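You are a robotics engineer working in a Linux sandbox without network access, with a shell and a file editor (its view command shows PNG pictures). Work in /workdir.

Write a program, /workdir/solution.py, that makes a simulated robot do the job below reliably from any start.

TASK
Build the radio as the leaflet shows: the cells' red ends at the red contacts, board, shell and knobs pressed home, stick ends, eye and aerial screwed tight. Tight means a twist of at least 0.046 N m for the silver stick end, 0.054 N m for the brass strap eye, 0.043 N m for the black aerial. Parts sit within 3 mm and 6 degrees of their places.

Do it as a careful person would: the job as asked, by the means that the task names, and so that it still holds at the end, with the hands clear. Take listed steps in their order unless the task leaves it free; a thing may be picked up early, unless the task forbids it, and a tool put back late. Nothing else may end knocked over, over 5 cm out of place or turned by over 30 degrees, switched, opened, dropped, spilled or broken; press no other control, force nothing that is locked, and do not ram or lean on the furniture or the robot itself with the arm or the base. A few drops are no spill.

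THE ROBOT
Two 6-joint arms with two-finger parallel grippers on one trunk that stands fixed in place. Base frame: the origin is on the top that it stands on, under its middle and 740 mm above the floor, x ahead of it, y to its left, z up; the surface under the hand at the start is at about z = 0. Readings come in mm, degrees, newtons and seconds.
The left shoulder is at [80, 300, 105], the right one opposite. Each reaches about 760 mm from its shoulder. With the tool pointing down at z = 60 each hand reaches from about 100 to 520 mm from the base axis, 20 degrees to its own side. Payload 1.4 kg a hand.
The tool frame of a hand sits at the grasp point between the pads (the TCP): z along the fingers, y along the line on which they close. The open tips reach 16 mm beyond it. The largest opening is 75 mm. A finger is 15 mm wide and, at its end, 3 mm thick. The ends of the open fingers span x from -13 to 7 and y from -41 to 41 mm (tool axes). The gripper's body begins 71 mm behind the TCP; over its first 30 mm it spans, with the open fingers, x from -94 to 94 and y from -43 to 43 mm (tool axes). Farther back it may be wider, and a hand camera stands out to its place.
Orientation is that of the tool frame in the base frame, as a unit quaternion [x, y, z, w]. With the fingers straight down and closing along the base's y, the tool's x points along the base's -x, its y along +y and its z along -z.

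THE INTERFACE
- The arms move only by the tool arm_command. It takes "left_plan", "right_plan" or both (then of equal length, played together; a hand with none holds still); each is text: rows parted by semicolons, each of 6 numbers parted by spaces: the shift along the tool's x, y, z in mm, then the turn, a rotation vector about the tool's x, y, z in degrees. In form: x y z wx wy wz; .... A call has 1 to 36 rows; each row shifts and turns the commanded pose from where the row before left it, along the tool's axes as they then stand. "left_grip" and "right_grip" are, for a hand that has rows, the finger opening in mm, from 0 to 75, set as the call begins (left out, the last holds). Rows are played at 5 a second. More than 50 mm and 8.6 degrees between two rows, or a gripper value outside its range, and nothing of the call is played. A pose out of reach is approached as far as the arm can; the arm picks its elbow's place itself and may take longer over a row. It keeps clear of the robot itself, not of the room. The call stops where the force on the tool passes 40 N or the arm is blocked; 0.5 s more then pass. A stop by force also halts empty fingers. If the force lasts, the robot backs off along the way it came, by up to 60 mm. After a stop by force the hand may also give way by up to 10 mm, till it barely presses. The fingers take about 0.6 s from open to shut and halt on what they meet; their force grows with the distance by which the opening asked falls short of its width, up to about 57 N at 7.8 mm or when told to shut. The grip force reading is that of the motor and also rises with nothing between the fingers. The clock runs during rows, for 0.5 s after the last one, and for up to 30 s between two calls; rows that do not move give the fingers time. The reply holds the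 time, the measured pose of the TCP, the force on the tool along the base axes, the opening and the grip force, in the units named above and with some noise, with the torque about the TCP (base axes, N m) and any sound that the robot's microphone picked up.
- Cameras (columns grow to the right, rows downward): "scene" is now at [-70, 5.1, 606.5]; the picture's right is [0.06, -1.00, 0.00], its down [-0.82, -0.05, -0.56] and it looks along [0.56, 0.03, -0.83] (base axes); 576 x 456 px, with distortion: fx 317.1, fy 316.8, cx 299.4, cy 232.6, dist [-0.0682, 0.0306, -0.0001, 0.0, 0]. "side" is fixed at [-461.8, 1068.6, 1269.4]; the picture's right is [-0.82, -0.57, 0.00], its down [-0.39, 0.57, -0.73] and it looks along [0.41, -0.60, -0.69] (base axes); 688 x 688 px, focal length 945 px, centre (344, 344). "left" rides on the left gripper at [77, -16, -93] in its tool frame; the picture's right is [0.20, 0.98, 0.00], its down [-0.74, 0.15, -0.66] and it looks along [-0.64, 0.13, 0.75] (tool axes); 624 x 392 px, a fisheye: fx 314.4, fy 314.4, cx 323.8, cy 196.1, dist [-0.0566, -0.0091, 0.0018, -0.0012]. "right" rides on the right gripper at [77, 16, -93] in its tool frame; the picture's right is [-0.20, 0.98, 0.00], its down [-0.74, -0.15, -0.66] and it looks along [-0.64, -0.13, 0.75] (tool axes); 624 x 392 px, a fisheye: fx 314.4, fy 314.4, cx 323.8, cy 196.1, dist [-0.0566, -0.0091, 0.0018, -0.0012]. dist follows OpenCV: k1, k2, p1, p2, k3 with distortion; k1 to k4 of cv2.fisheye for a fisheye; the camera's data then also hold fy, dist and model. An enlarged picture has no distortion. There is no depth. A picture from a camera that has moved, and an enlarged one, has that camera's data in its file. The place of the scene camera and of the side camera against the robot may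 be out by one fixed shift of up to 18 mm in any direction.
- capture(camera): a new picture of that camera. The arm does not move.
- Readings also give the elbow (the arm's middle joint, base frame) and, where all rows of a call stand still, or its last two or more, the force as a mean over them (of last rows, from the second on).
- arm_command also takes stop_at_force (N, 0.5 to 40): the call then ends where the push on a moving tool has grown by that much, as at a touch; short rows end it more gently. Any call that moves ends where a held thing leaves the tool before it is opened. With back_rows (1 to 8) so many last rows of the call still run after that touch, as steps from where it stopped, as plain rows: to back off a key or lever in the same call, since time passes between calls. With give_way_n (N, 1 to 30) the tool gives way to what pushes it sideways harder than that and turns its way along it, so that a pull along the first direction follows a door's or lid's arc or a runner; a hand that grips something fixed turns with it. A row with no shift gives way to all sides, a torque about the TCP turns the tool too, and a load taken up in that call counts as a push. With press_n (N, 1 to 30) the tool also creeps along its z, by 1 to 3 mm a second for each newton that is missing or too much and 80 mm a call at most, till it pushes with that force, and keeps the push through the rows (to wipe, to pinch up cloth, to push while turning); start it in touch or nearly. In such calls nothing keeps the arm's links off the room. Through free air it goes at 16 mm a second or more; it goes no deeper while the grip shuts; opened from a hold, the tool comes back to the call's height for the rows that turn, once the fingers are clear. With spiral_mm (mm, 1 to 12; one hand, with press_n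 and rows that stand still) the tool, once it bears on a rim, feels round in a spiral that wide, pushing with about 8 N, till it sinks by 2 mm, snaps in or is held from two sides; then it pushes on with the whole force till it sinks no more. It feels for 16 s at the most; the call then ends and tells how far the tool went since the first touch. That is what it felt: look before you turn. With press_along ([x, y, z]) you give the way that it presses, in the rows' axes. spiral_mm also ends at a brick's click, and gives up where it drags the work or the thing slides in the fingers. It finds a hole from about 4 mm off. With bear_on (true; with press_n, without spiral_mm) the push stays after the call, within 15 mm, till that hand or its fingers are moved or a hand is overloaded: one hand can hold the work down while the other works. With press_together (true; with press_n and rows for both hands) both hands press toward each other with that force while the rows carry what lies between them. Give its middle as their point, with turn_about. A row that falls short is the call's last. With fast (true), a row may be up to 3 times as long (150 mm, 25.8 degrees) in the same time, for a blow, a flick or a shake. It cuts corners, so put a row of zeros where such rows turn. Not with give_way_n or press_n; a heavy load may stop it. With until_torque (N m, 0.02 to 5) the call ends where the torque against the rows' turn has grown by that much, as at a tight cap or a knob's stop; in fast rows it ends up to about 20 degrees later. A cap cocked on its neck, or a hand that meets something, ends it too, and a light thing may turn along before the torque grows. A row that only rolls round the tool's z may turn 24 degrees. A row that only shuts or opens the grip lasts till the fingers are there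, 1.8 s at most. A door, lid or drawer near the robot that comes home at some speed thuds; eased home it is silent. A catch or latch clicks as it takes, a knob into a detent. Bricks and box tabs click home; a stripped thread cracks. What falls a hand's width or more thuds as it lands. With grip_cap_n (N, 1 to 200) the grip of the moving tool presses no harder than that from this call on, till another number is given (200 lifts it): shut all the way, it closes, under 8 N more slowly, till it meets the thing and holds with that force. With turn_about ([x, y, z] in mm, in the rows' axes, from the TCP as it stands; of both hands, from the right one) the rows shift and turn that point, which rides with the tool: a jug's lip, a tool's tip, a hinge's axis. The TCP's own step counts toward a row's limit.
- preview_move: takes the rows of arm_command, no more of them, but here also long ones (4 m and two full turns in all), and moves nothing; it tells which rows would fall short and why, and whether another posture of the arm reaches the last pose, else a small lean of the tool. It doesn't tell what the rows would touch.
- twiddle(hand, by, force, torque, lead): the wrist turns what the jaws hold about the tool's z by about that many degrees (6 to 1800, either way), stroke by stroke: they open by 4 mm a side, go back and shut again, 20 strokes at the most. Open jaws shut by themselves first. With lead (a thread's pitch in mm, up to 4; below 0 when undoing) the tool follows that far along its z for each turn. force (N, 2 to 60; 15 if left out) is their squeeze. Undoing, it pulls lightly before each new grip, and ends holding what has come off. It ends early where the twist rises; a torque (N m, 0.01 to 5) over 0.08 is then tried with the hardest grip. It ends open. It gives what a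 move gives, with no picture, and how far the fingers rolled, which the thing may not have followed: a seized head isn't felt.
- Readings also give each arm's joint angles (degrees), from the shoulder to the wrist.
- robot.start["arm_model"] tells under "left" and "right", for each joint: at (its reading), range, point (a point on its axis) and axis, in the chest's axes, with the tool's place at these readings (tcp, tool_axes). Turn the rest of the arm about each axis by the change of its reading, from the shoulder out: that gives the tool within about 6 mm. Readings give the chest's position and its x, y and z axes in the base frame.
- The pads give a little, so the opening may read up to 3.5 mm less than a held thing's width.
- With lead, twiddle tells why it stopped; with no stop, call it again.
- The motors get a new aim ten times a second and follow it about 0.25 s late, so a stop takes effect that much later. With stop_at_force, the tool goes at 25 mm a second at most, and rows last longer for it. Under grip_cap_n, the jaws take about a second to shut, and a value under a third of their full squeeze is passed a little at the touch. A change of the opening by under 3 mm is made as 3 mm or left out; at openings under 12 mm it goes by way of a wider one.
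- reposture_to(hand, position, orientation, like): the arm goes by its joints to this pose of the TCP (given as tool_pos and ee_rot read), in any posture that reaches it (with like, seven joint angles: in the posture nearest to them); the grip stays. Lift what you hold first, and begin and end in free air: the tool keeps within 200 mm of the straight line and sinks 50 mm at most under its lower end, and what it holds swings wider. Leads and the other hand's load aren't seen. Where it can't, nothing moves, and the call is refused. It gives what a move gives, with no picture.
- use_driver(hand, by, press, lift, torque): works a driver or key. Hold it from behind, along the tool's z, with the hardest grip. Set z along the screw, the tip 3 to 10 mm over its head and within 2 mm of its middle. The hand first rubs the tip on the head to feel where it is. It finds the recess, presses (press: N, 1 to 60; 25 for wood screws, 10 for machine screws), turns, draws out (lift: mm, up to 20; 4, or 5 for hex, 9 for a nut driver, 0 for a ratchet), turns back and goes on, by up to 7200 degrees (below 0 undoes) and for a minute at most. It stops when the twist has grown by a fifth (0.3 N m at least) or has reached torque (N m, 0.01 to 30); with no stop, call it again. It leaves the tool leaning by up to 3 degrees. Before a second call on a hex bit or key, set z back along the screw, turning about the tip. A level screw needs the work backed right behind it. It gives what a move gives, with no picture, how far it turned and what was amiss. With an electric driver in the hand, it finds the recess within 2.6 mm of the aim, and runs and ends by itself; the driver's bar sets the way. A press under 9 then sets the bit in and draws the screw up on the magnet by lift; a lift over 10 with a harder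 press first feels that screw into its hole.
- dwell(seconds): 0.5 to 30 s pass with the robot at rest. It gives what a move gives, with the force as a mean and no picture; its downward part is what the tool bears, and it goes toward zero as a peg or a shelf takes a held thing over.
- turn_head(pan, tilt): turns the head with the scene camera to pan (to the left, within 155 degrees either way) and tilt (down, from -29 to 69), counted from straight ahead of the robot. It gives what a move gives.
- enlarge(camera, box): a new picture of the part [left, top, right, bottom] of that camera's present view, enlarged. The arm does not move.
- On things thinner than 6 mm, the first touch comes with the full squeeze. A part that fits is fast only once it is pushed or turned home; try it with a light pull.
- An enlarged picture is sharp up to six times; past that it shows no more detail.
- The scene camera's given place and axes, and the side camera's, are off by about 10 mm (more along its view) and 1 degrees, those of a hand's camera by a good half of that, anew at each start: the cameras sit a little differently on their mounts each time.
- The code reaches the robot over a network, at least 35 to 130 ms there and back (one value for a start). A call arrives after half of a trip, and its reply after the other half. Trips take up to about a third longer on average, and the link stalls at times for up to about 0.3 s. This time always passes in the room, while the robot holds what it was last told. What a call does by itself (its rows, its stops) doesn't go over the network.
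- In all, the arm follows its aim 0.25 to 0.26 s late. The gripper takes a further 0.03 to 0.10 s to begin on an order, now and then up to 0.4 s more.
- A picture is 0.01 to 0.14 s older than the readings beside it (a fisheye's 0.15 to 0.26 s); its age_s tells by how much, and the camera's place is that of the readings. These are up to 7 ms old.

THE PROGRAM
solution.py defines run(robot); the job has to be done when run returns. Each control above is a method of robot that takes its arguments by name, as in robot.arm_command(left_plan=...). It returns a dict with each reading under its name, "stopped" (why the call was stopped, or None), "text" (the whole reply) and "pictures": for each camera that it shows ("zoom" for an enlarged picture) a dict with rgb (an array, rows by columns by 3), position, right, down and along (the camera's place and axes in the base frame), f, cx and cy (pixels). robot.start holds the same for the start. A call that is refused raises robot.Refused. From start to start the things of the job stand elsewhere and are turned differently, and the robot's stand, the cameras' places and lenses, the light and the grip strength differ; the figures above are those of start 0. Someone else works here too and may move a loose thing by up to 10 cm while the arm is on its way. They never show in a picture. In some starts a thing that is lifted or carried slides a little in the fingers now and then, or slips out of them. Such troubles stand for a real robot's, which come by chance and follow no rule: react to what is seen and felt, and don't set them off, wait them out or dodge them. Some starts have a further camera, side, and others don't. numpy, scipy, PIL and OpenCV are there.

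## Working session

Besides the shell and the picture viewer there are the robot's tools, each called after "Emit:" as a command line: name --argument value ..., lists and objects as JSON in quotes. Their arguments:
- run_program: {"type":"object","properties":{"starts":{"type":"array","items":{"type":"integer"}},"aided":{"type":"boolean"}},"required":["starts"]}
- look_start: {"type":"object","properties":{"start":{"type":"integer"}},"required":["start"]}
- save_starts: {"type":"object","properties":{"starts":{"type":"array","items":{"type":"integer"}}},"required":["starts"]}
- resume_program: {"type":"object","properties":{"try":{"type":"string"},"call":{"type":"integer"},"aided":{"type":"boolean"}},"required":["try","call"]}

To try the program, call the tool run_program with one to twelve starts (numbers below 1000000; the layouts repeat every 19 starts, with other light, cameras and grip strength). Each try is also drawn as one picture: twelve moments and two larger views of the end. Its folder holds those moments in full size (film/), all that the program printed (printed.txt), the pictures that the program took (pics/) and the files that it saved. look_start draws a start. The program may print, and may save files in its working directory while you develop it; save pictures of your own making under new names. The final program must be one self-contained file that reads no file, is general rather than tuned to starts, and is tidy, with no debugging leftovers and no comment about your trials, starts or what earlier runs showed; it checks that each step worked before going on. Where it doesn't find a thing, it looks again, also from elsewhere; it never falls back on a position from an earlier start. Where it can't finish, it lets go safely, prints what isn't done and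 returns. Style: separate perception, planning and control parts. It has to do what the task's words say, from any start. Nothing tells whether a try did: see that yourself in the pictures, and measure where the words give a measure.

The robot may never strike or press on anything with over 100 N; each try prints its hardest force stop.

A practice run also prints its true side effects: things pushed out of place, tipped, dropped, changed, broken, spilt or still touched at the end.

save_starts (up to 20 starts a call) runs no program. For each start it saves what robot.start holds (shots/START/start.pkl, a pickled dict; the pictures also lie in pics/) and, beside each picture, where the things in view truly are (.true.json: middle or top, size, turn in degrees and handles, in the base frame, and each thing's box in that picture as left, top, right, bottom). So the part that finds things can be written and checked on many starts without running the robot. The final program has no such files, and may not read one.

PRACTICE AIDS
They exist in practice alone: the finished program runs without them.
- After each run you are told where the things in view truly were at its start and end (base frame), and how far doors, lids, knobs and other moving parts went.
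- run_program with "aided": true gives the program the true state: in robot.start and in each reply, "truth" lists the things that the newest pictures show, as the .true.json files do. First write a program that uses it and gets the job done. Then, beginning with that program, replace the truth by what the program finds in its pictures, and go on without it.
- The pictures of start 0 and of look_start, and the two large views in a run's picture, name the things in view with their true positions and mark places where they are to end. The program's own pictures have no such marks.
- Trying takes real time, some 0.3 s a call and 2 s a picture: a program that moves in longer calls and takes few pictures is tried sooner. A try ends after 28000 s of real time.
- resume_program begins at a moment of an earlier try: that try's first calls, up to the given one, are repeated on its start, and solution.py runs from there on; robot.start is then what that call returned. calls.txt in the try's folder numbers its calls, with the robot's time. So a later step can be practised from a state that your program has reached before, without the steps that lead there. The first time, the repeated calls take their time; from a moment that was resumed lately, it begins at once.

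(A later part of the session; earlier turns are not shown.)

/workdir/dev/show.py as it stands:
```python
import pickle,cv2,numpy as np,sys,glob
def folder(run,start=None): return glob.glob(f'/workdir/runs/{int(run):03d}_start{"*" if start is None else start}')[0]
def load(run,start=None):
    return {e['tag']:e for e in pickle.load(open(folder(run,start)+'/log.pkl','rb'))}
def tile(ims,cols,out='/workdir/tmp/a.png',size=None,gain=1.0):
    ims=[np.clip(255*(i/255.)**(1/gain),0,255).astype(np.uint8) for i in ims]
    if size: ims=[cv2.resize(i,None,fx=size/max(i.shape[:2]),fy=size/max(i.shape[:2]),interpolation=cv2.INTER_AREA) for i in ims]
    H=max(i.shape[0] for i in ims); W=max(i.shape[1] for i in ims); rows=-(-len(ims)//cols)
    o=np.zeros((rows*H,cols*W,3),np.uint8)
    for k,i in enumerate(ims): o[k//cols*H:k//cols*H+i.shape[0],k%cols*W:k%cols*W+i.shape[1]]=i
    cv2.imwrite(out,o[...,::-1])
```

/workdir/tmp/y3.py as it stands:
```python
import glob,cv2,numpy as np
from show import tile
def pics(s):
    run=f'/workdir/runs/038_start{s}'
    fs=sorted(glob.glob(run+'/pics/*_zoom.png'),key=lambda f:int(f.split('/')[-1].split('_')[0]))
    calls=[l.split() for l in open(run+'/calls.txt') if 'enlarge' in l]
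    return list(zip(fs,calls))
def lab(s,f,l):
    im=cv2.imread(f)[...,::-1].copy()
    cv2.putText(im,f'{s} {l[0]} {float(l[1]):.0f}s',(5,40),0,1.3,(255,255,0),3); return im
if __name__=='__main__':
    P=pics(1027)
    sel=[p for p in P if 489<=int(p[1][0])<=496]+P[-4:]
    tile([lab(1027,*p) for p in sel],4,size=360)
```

View /workdir/tmp/a.png

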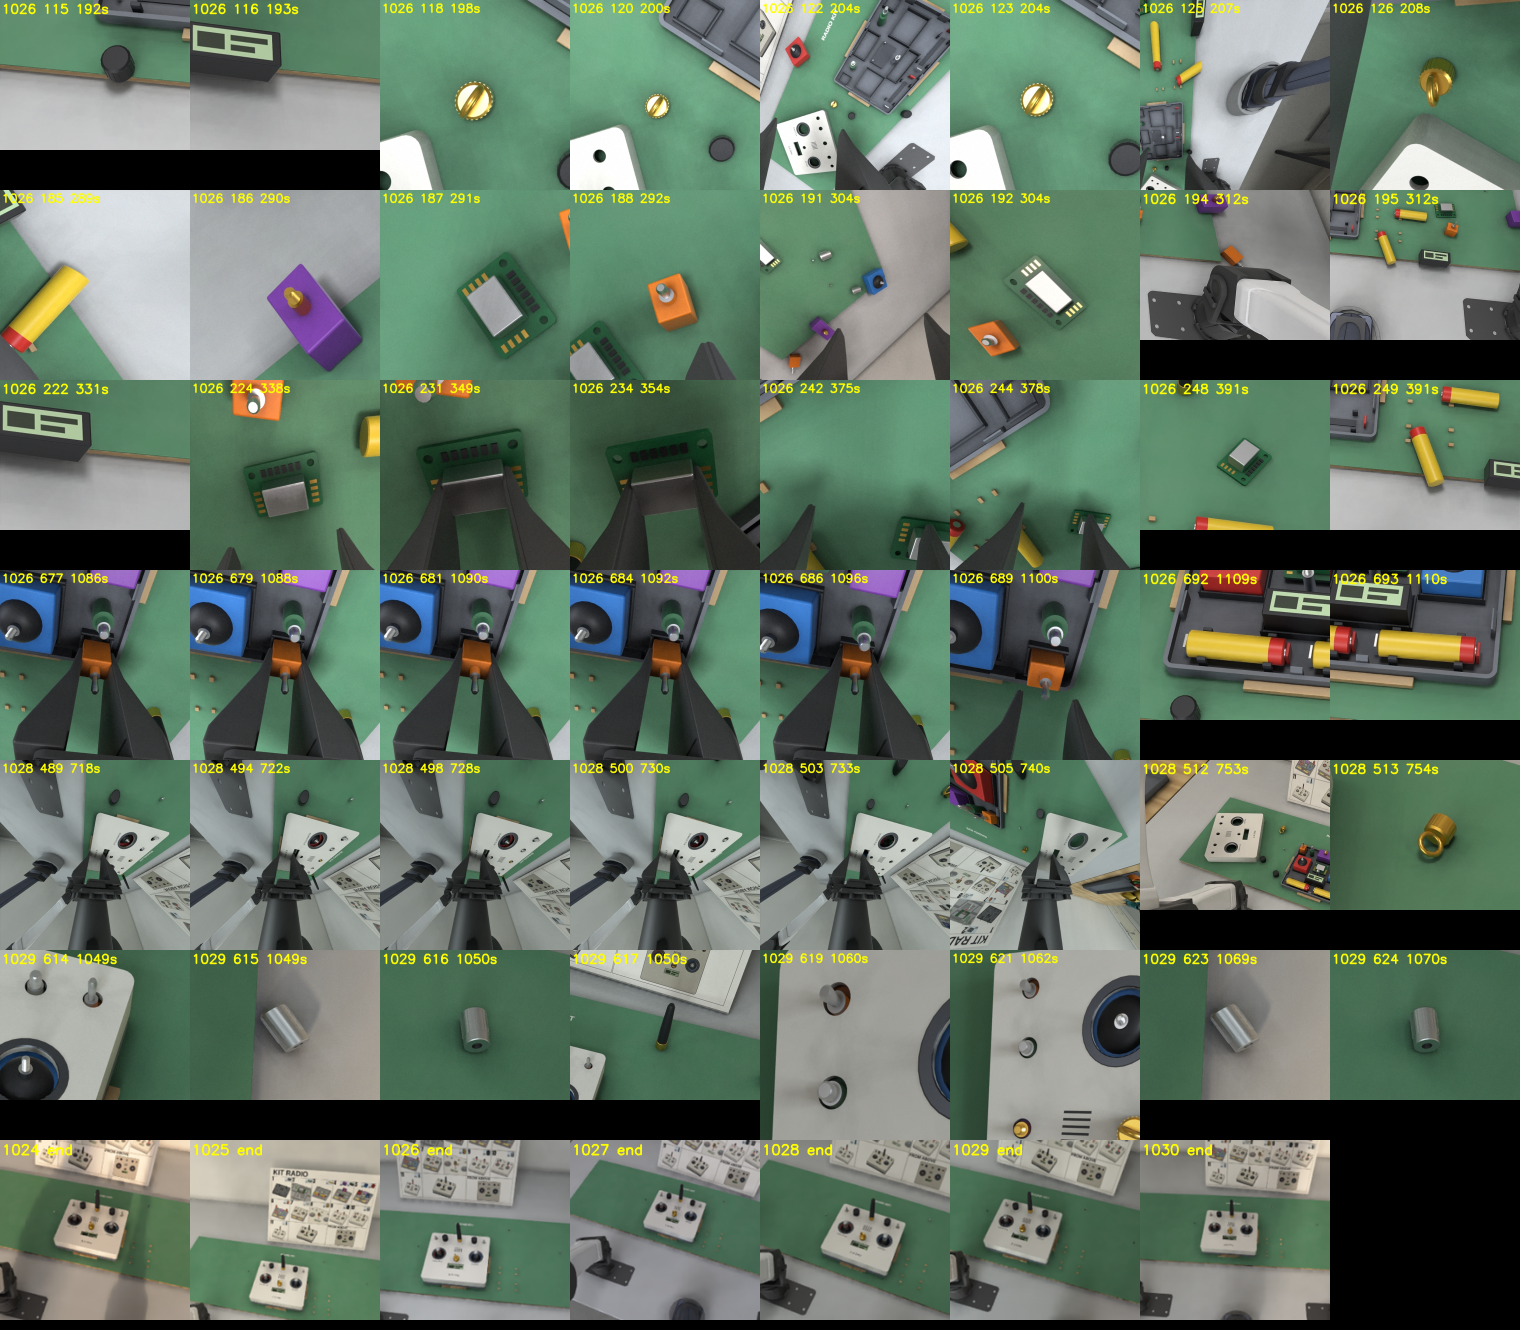

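```bash
cd /workdir && export PYTHONPATH=$PYTHONPATH:/workdir/dev:/workdir/tmp && cat > tmp/y5.py <<'E'
import glob,cv2
from y3 import lab
from show import tile
def pics(run):
    run='/workdir/runs/'+run
    fs=sorted(glob.glob(run+'/pics/*_zoom.png'),key=lambda f:int(f.split('/')[-1].split('_')[0]))
    return list(zip(fs,[l.split() for l in open(run+'/calls.txt') if 'enlarge' in l]))
ims=[]
P=pics('038_start1029'); ims+=[lab(1029,*p) for p in P if int(p[1][0])<=614][-8:]
ims+=[lab(1029,*p) for p in P if 625<=int(p[1][0])<=665][::4][:8]
P=pics('037_start1020'); ims+=[lab(1020,*p) for p in P if int(p[1][0])<=955][-8:]
ims+=[lab(1020,*p) for p in P if 960<=int(p[1][0])<=990][::2][-8:]
tile(ims,8,size=190)
E
python tmp/y5.py && ls -la tmp/a.png && cmp solution.py runs/038_start1030/solution.py && echo same
```

```text
-rw-r--r-- 1 agent agent 1400312 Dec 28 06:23 tmp/a.png
same
```

View /workdir/tmp/a.png

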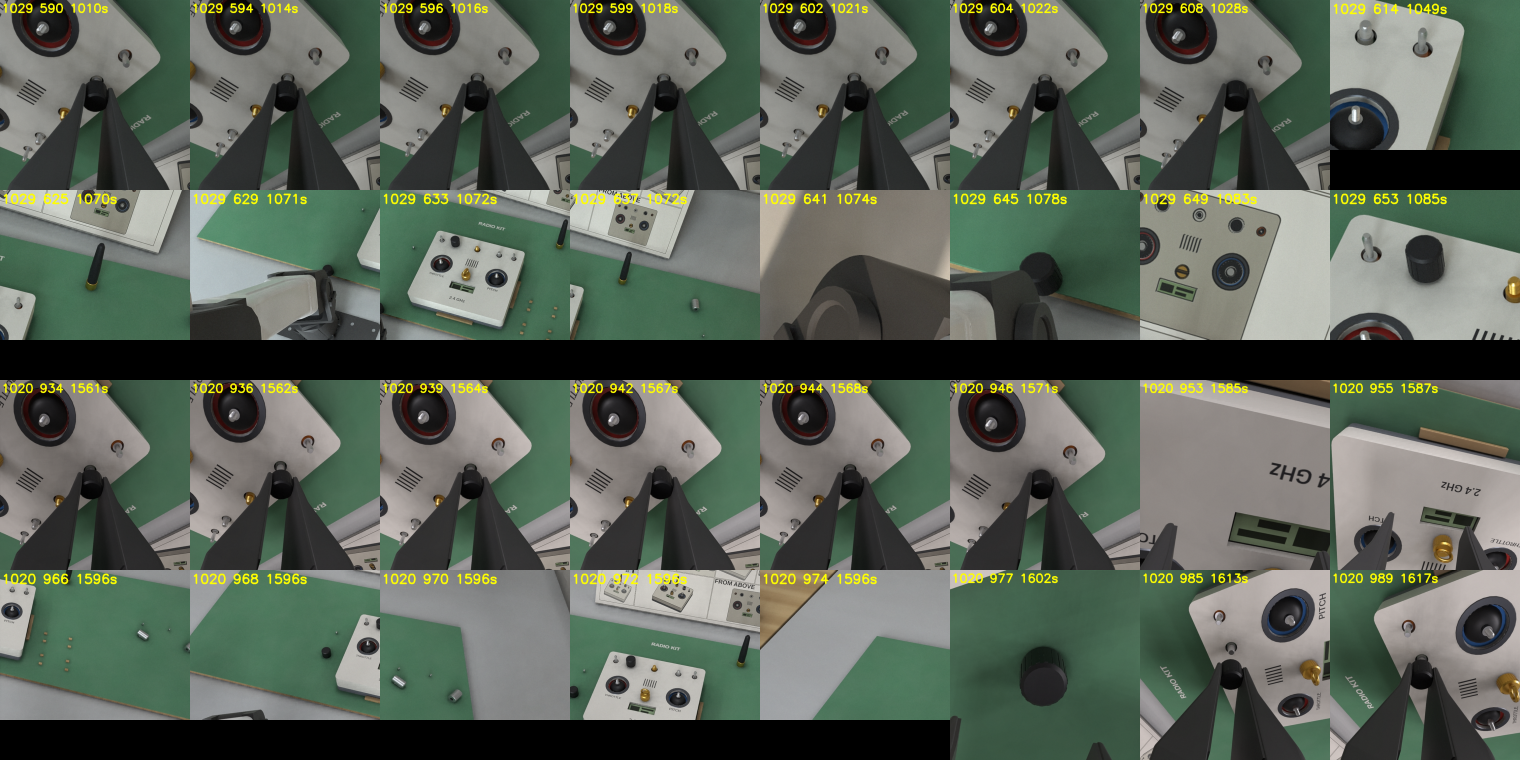

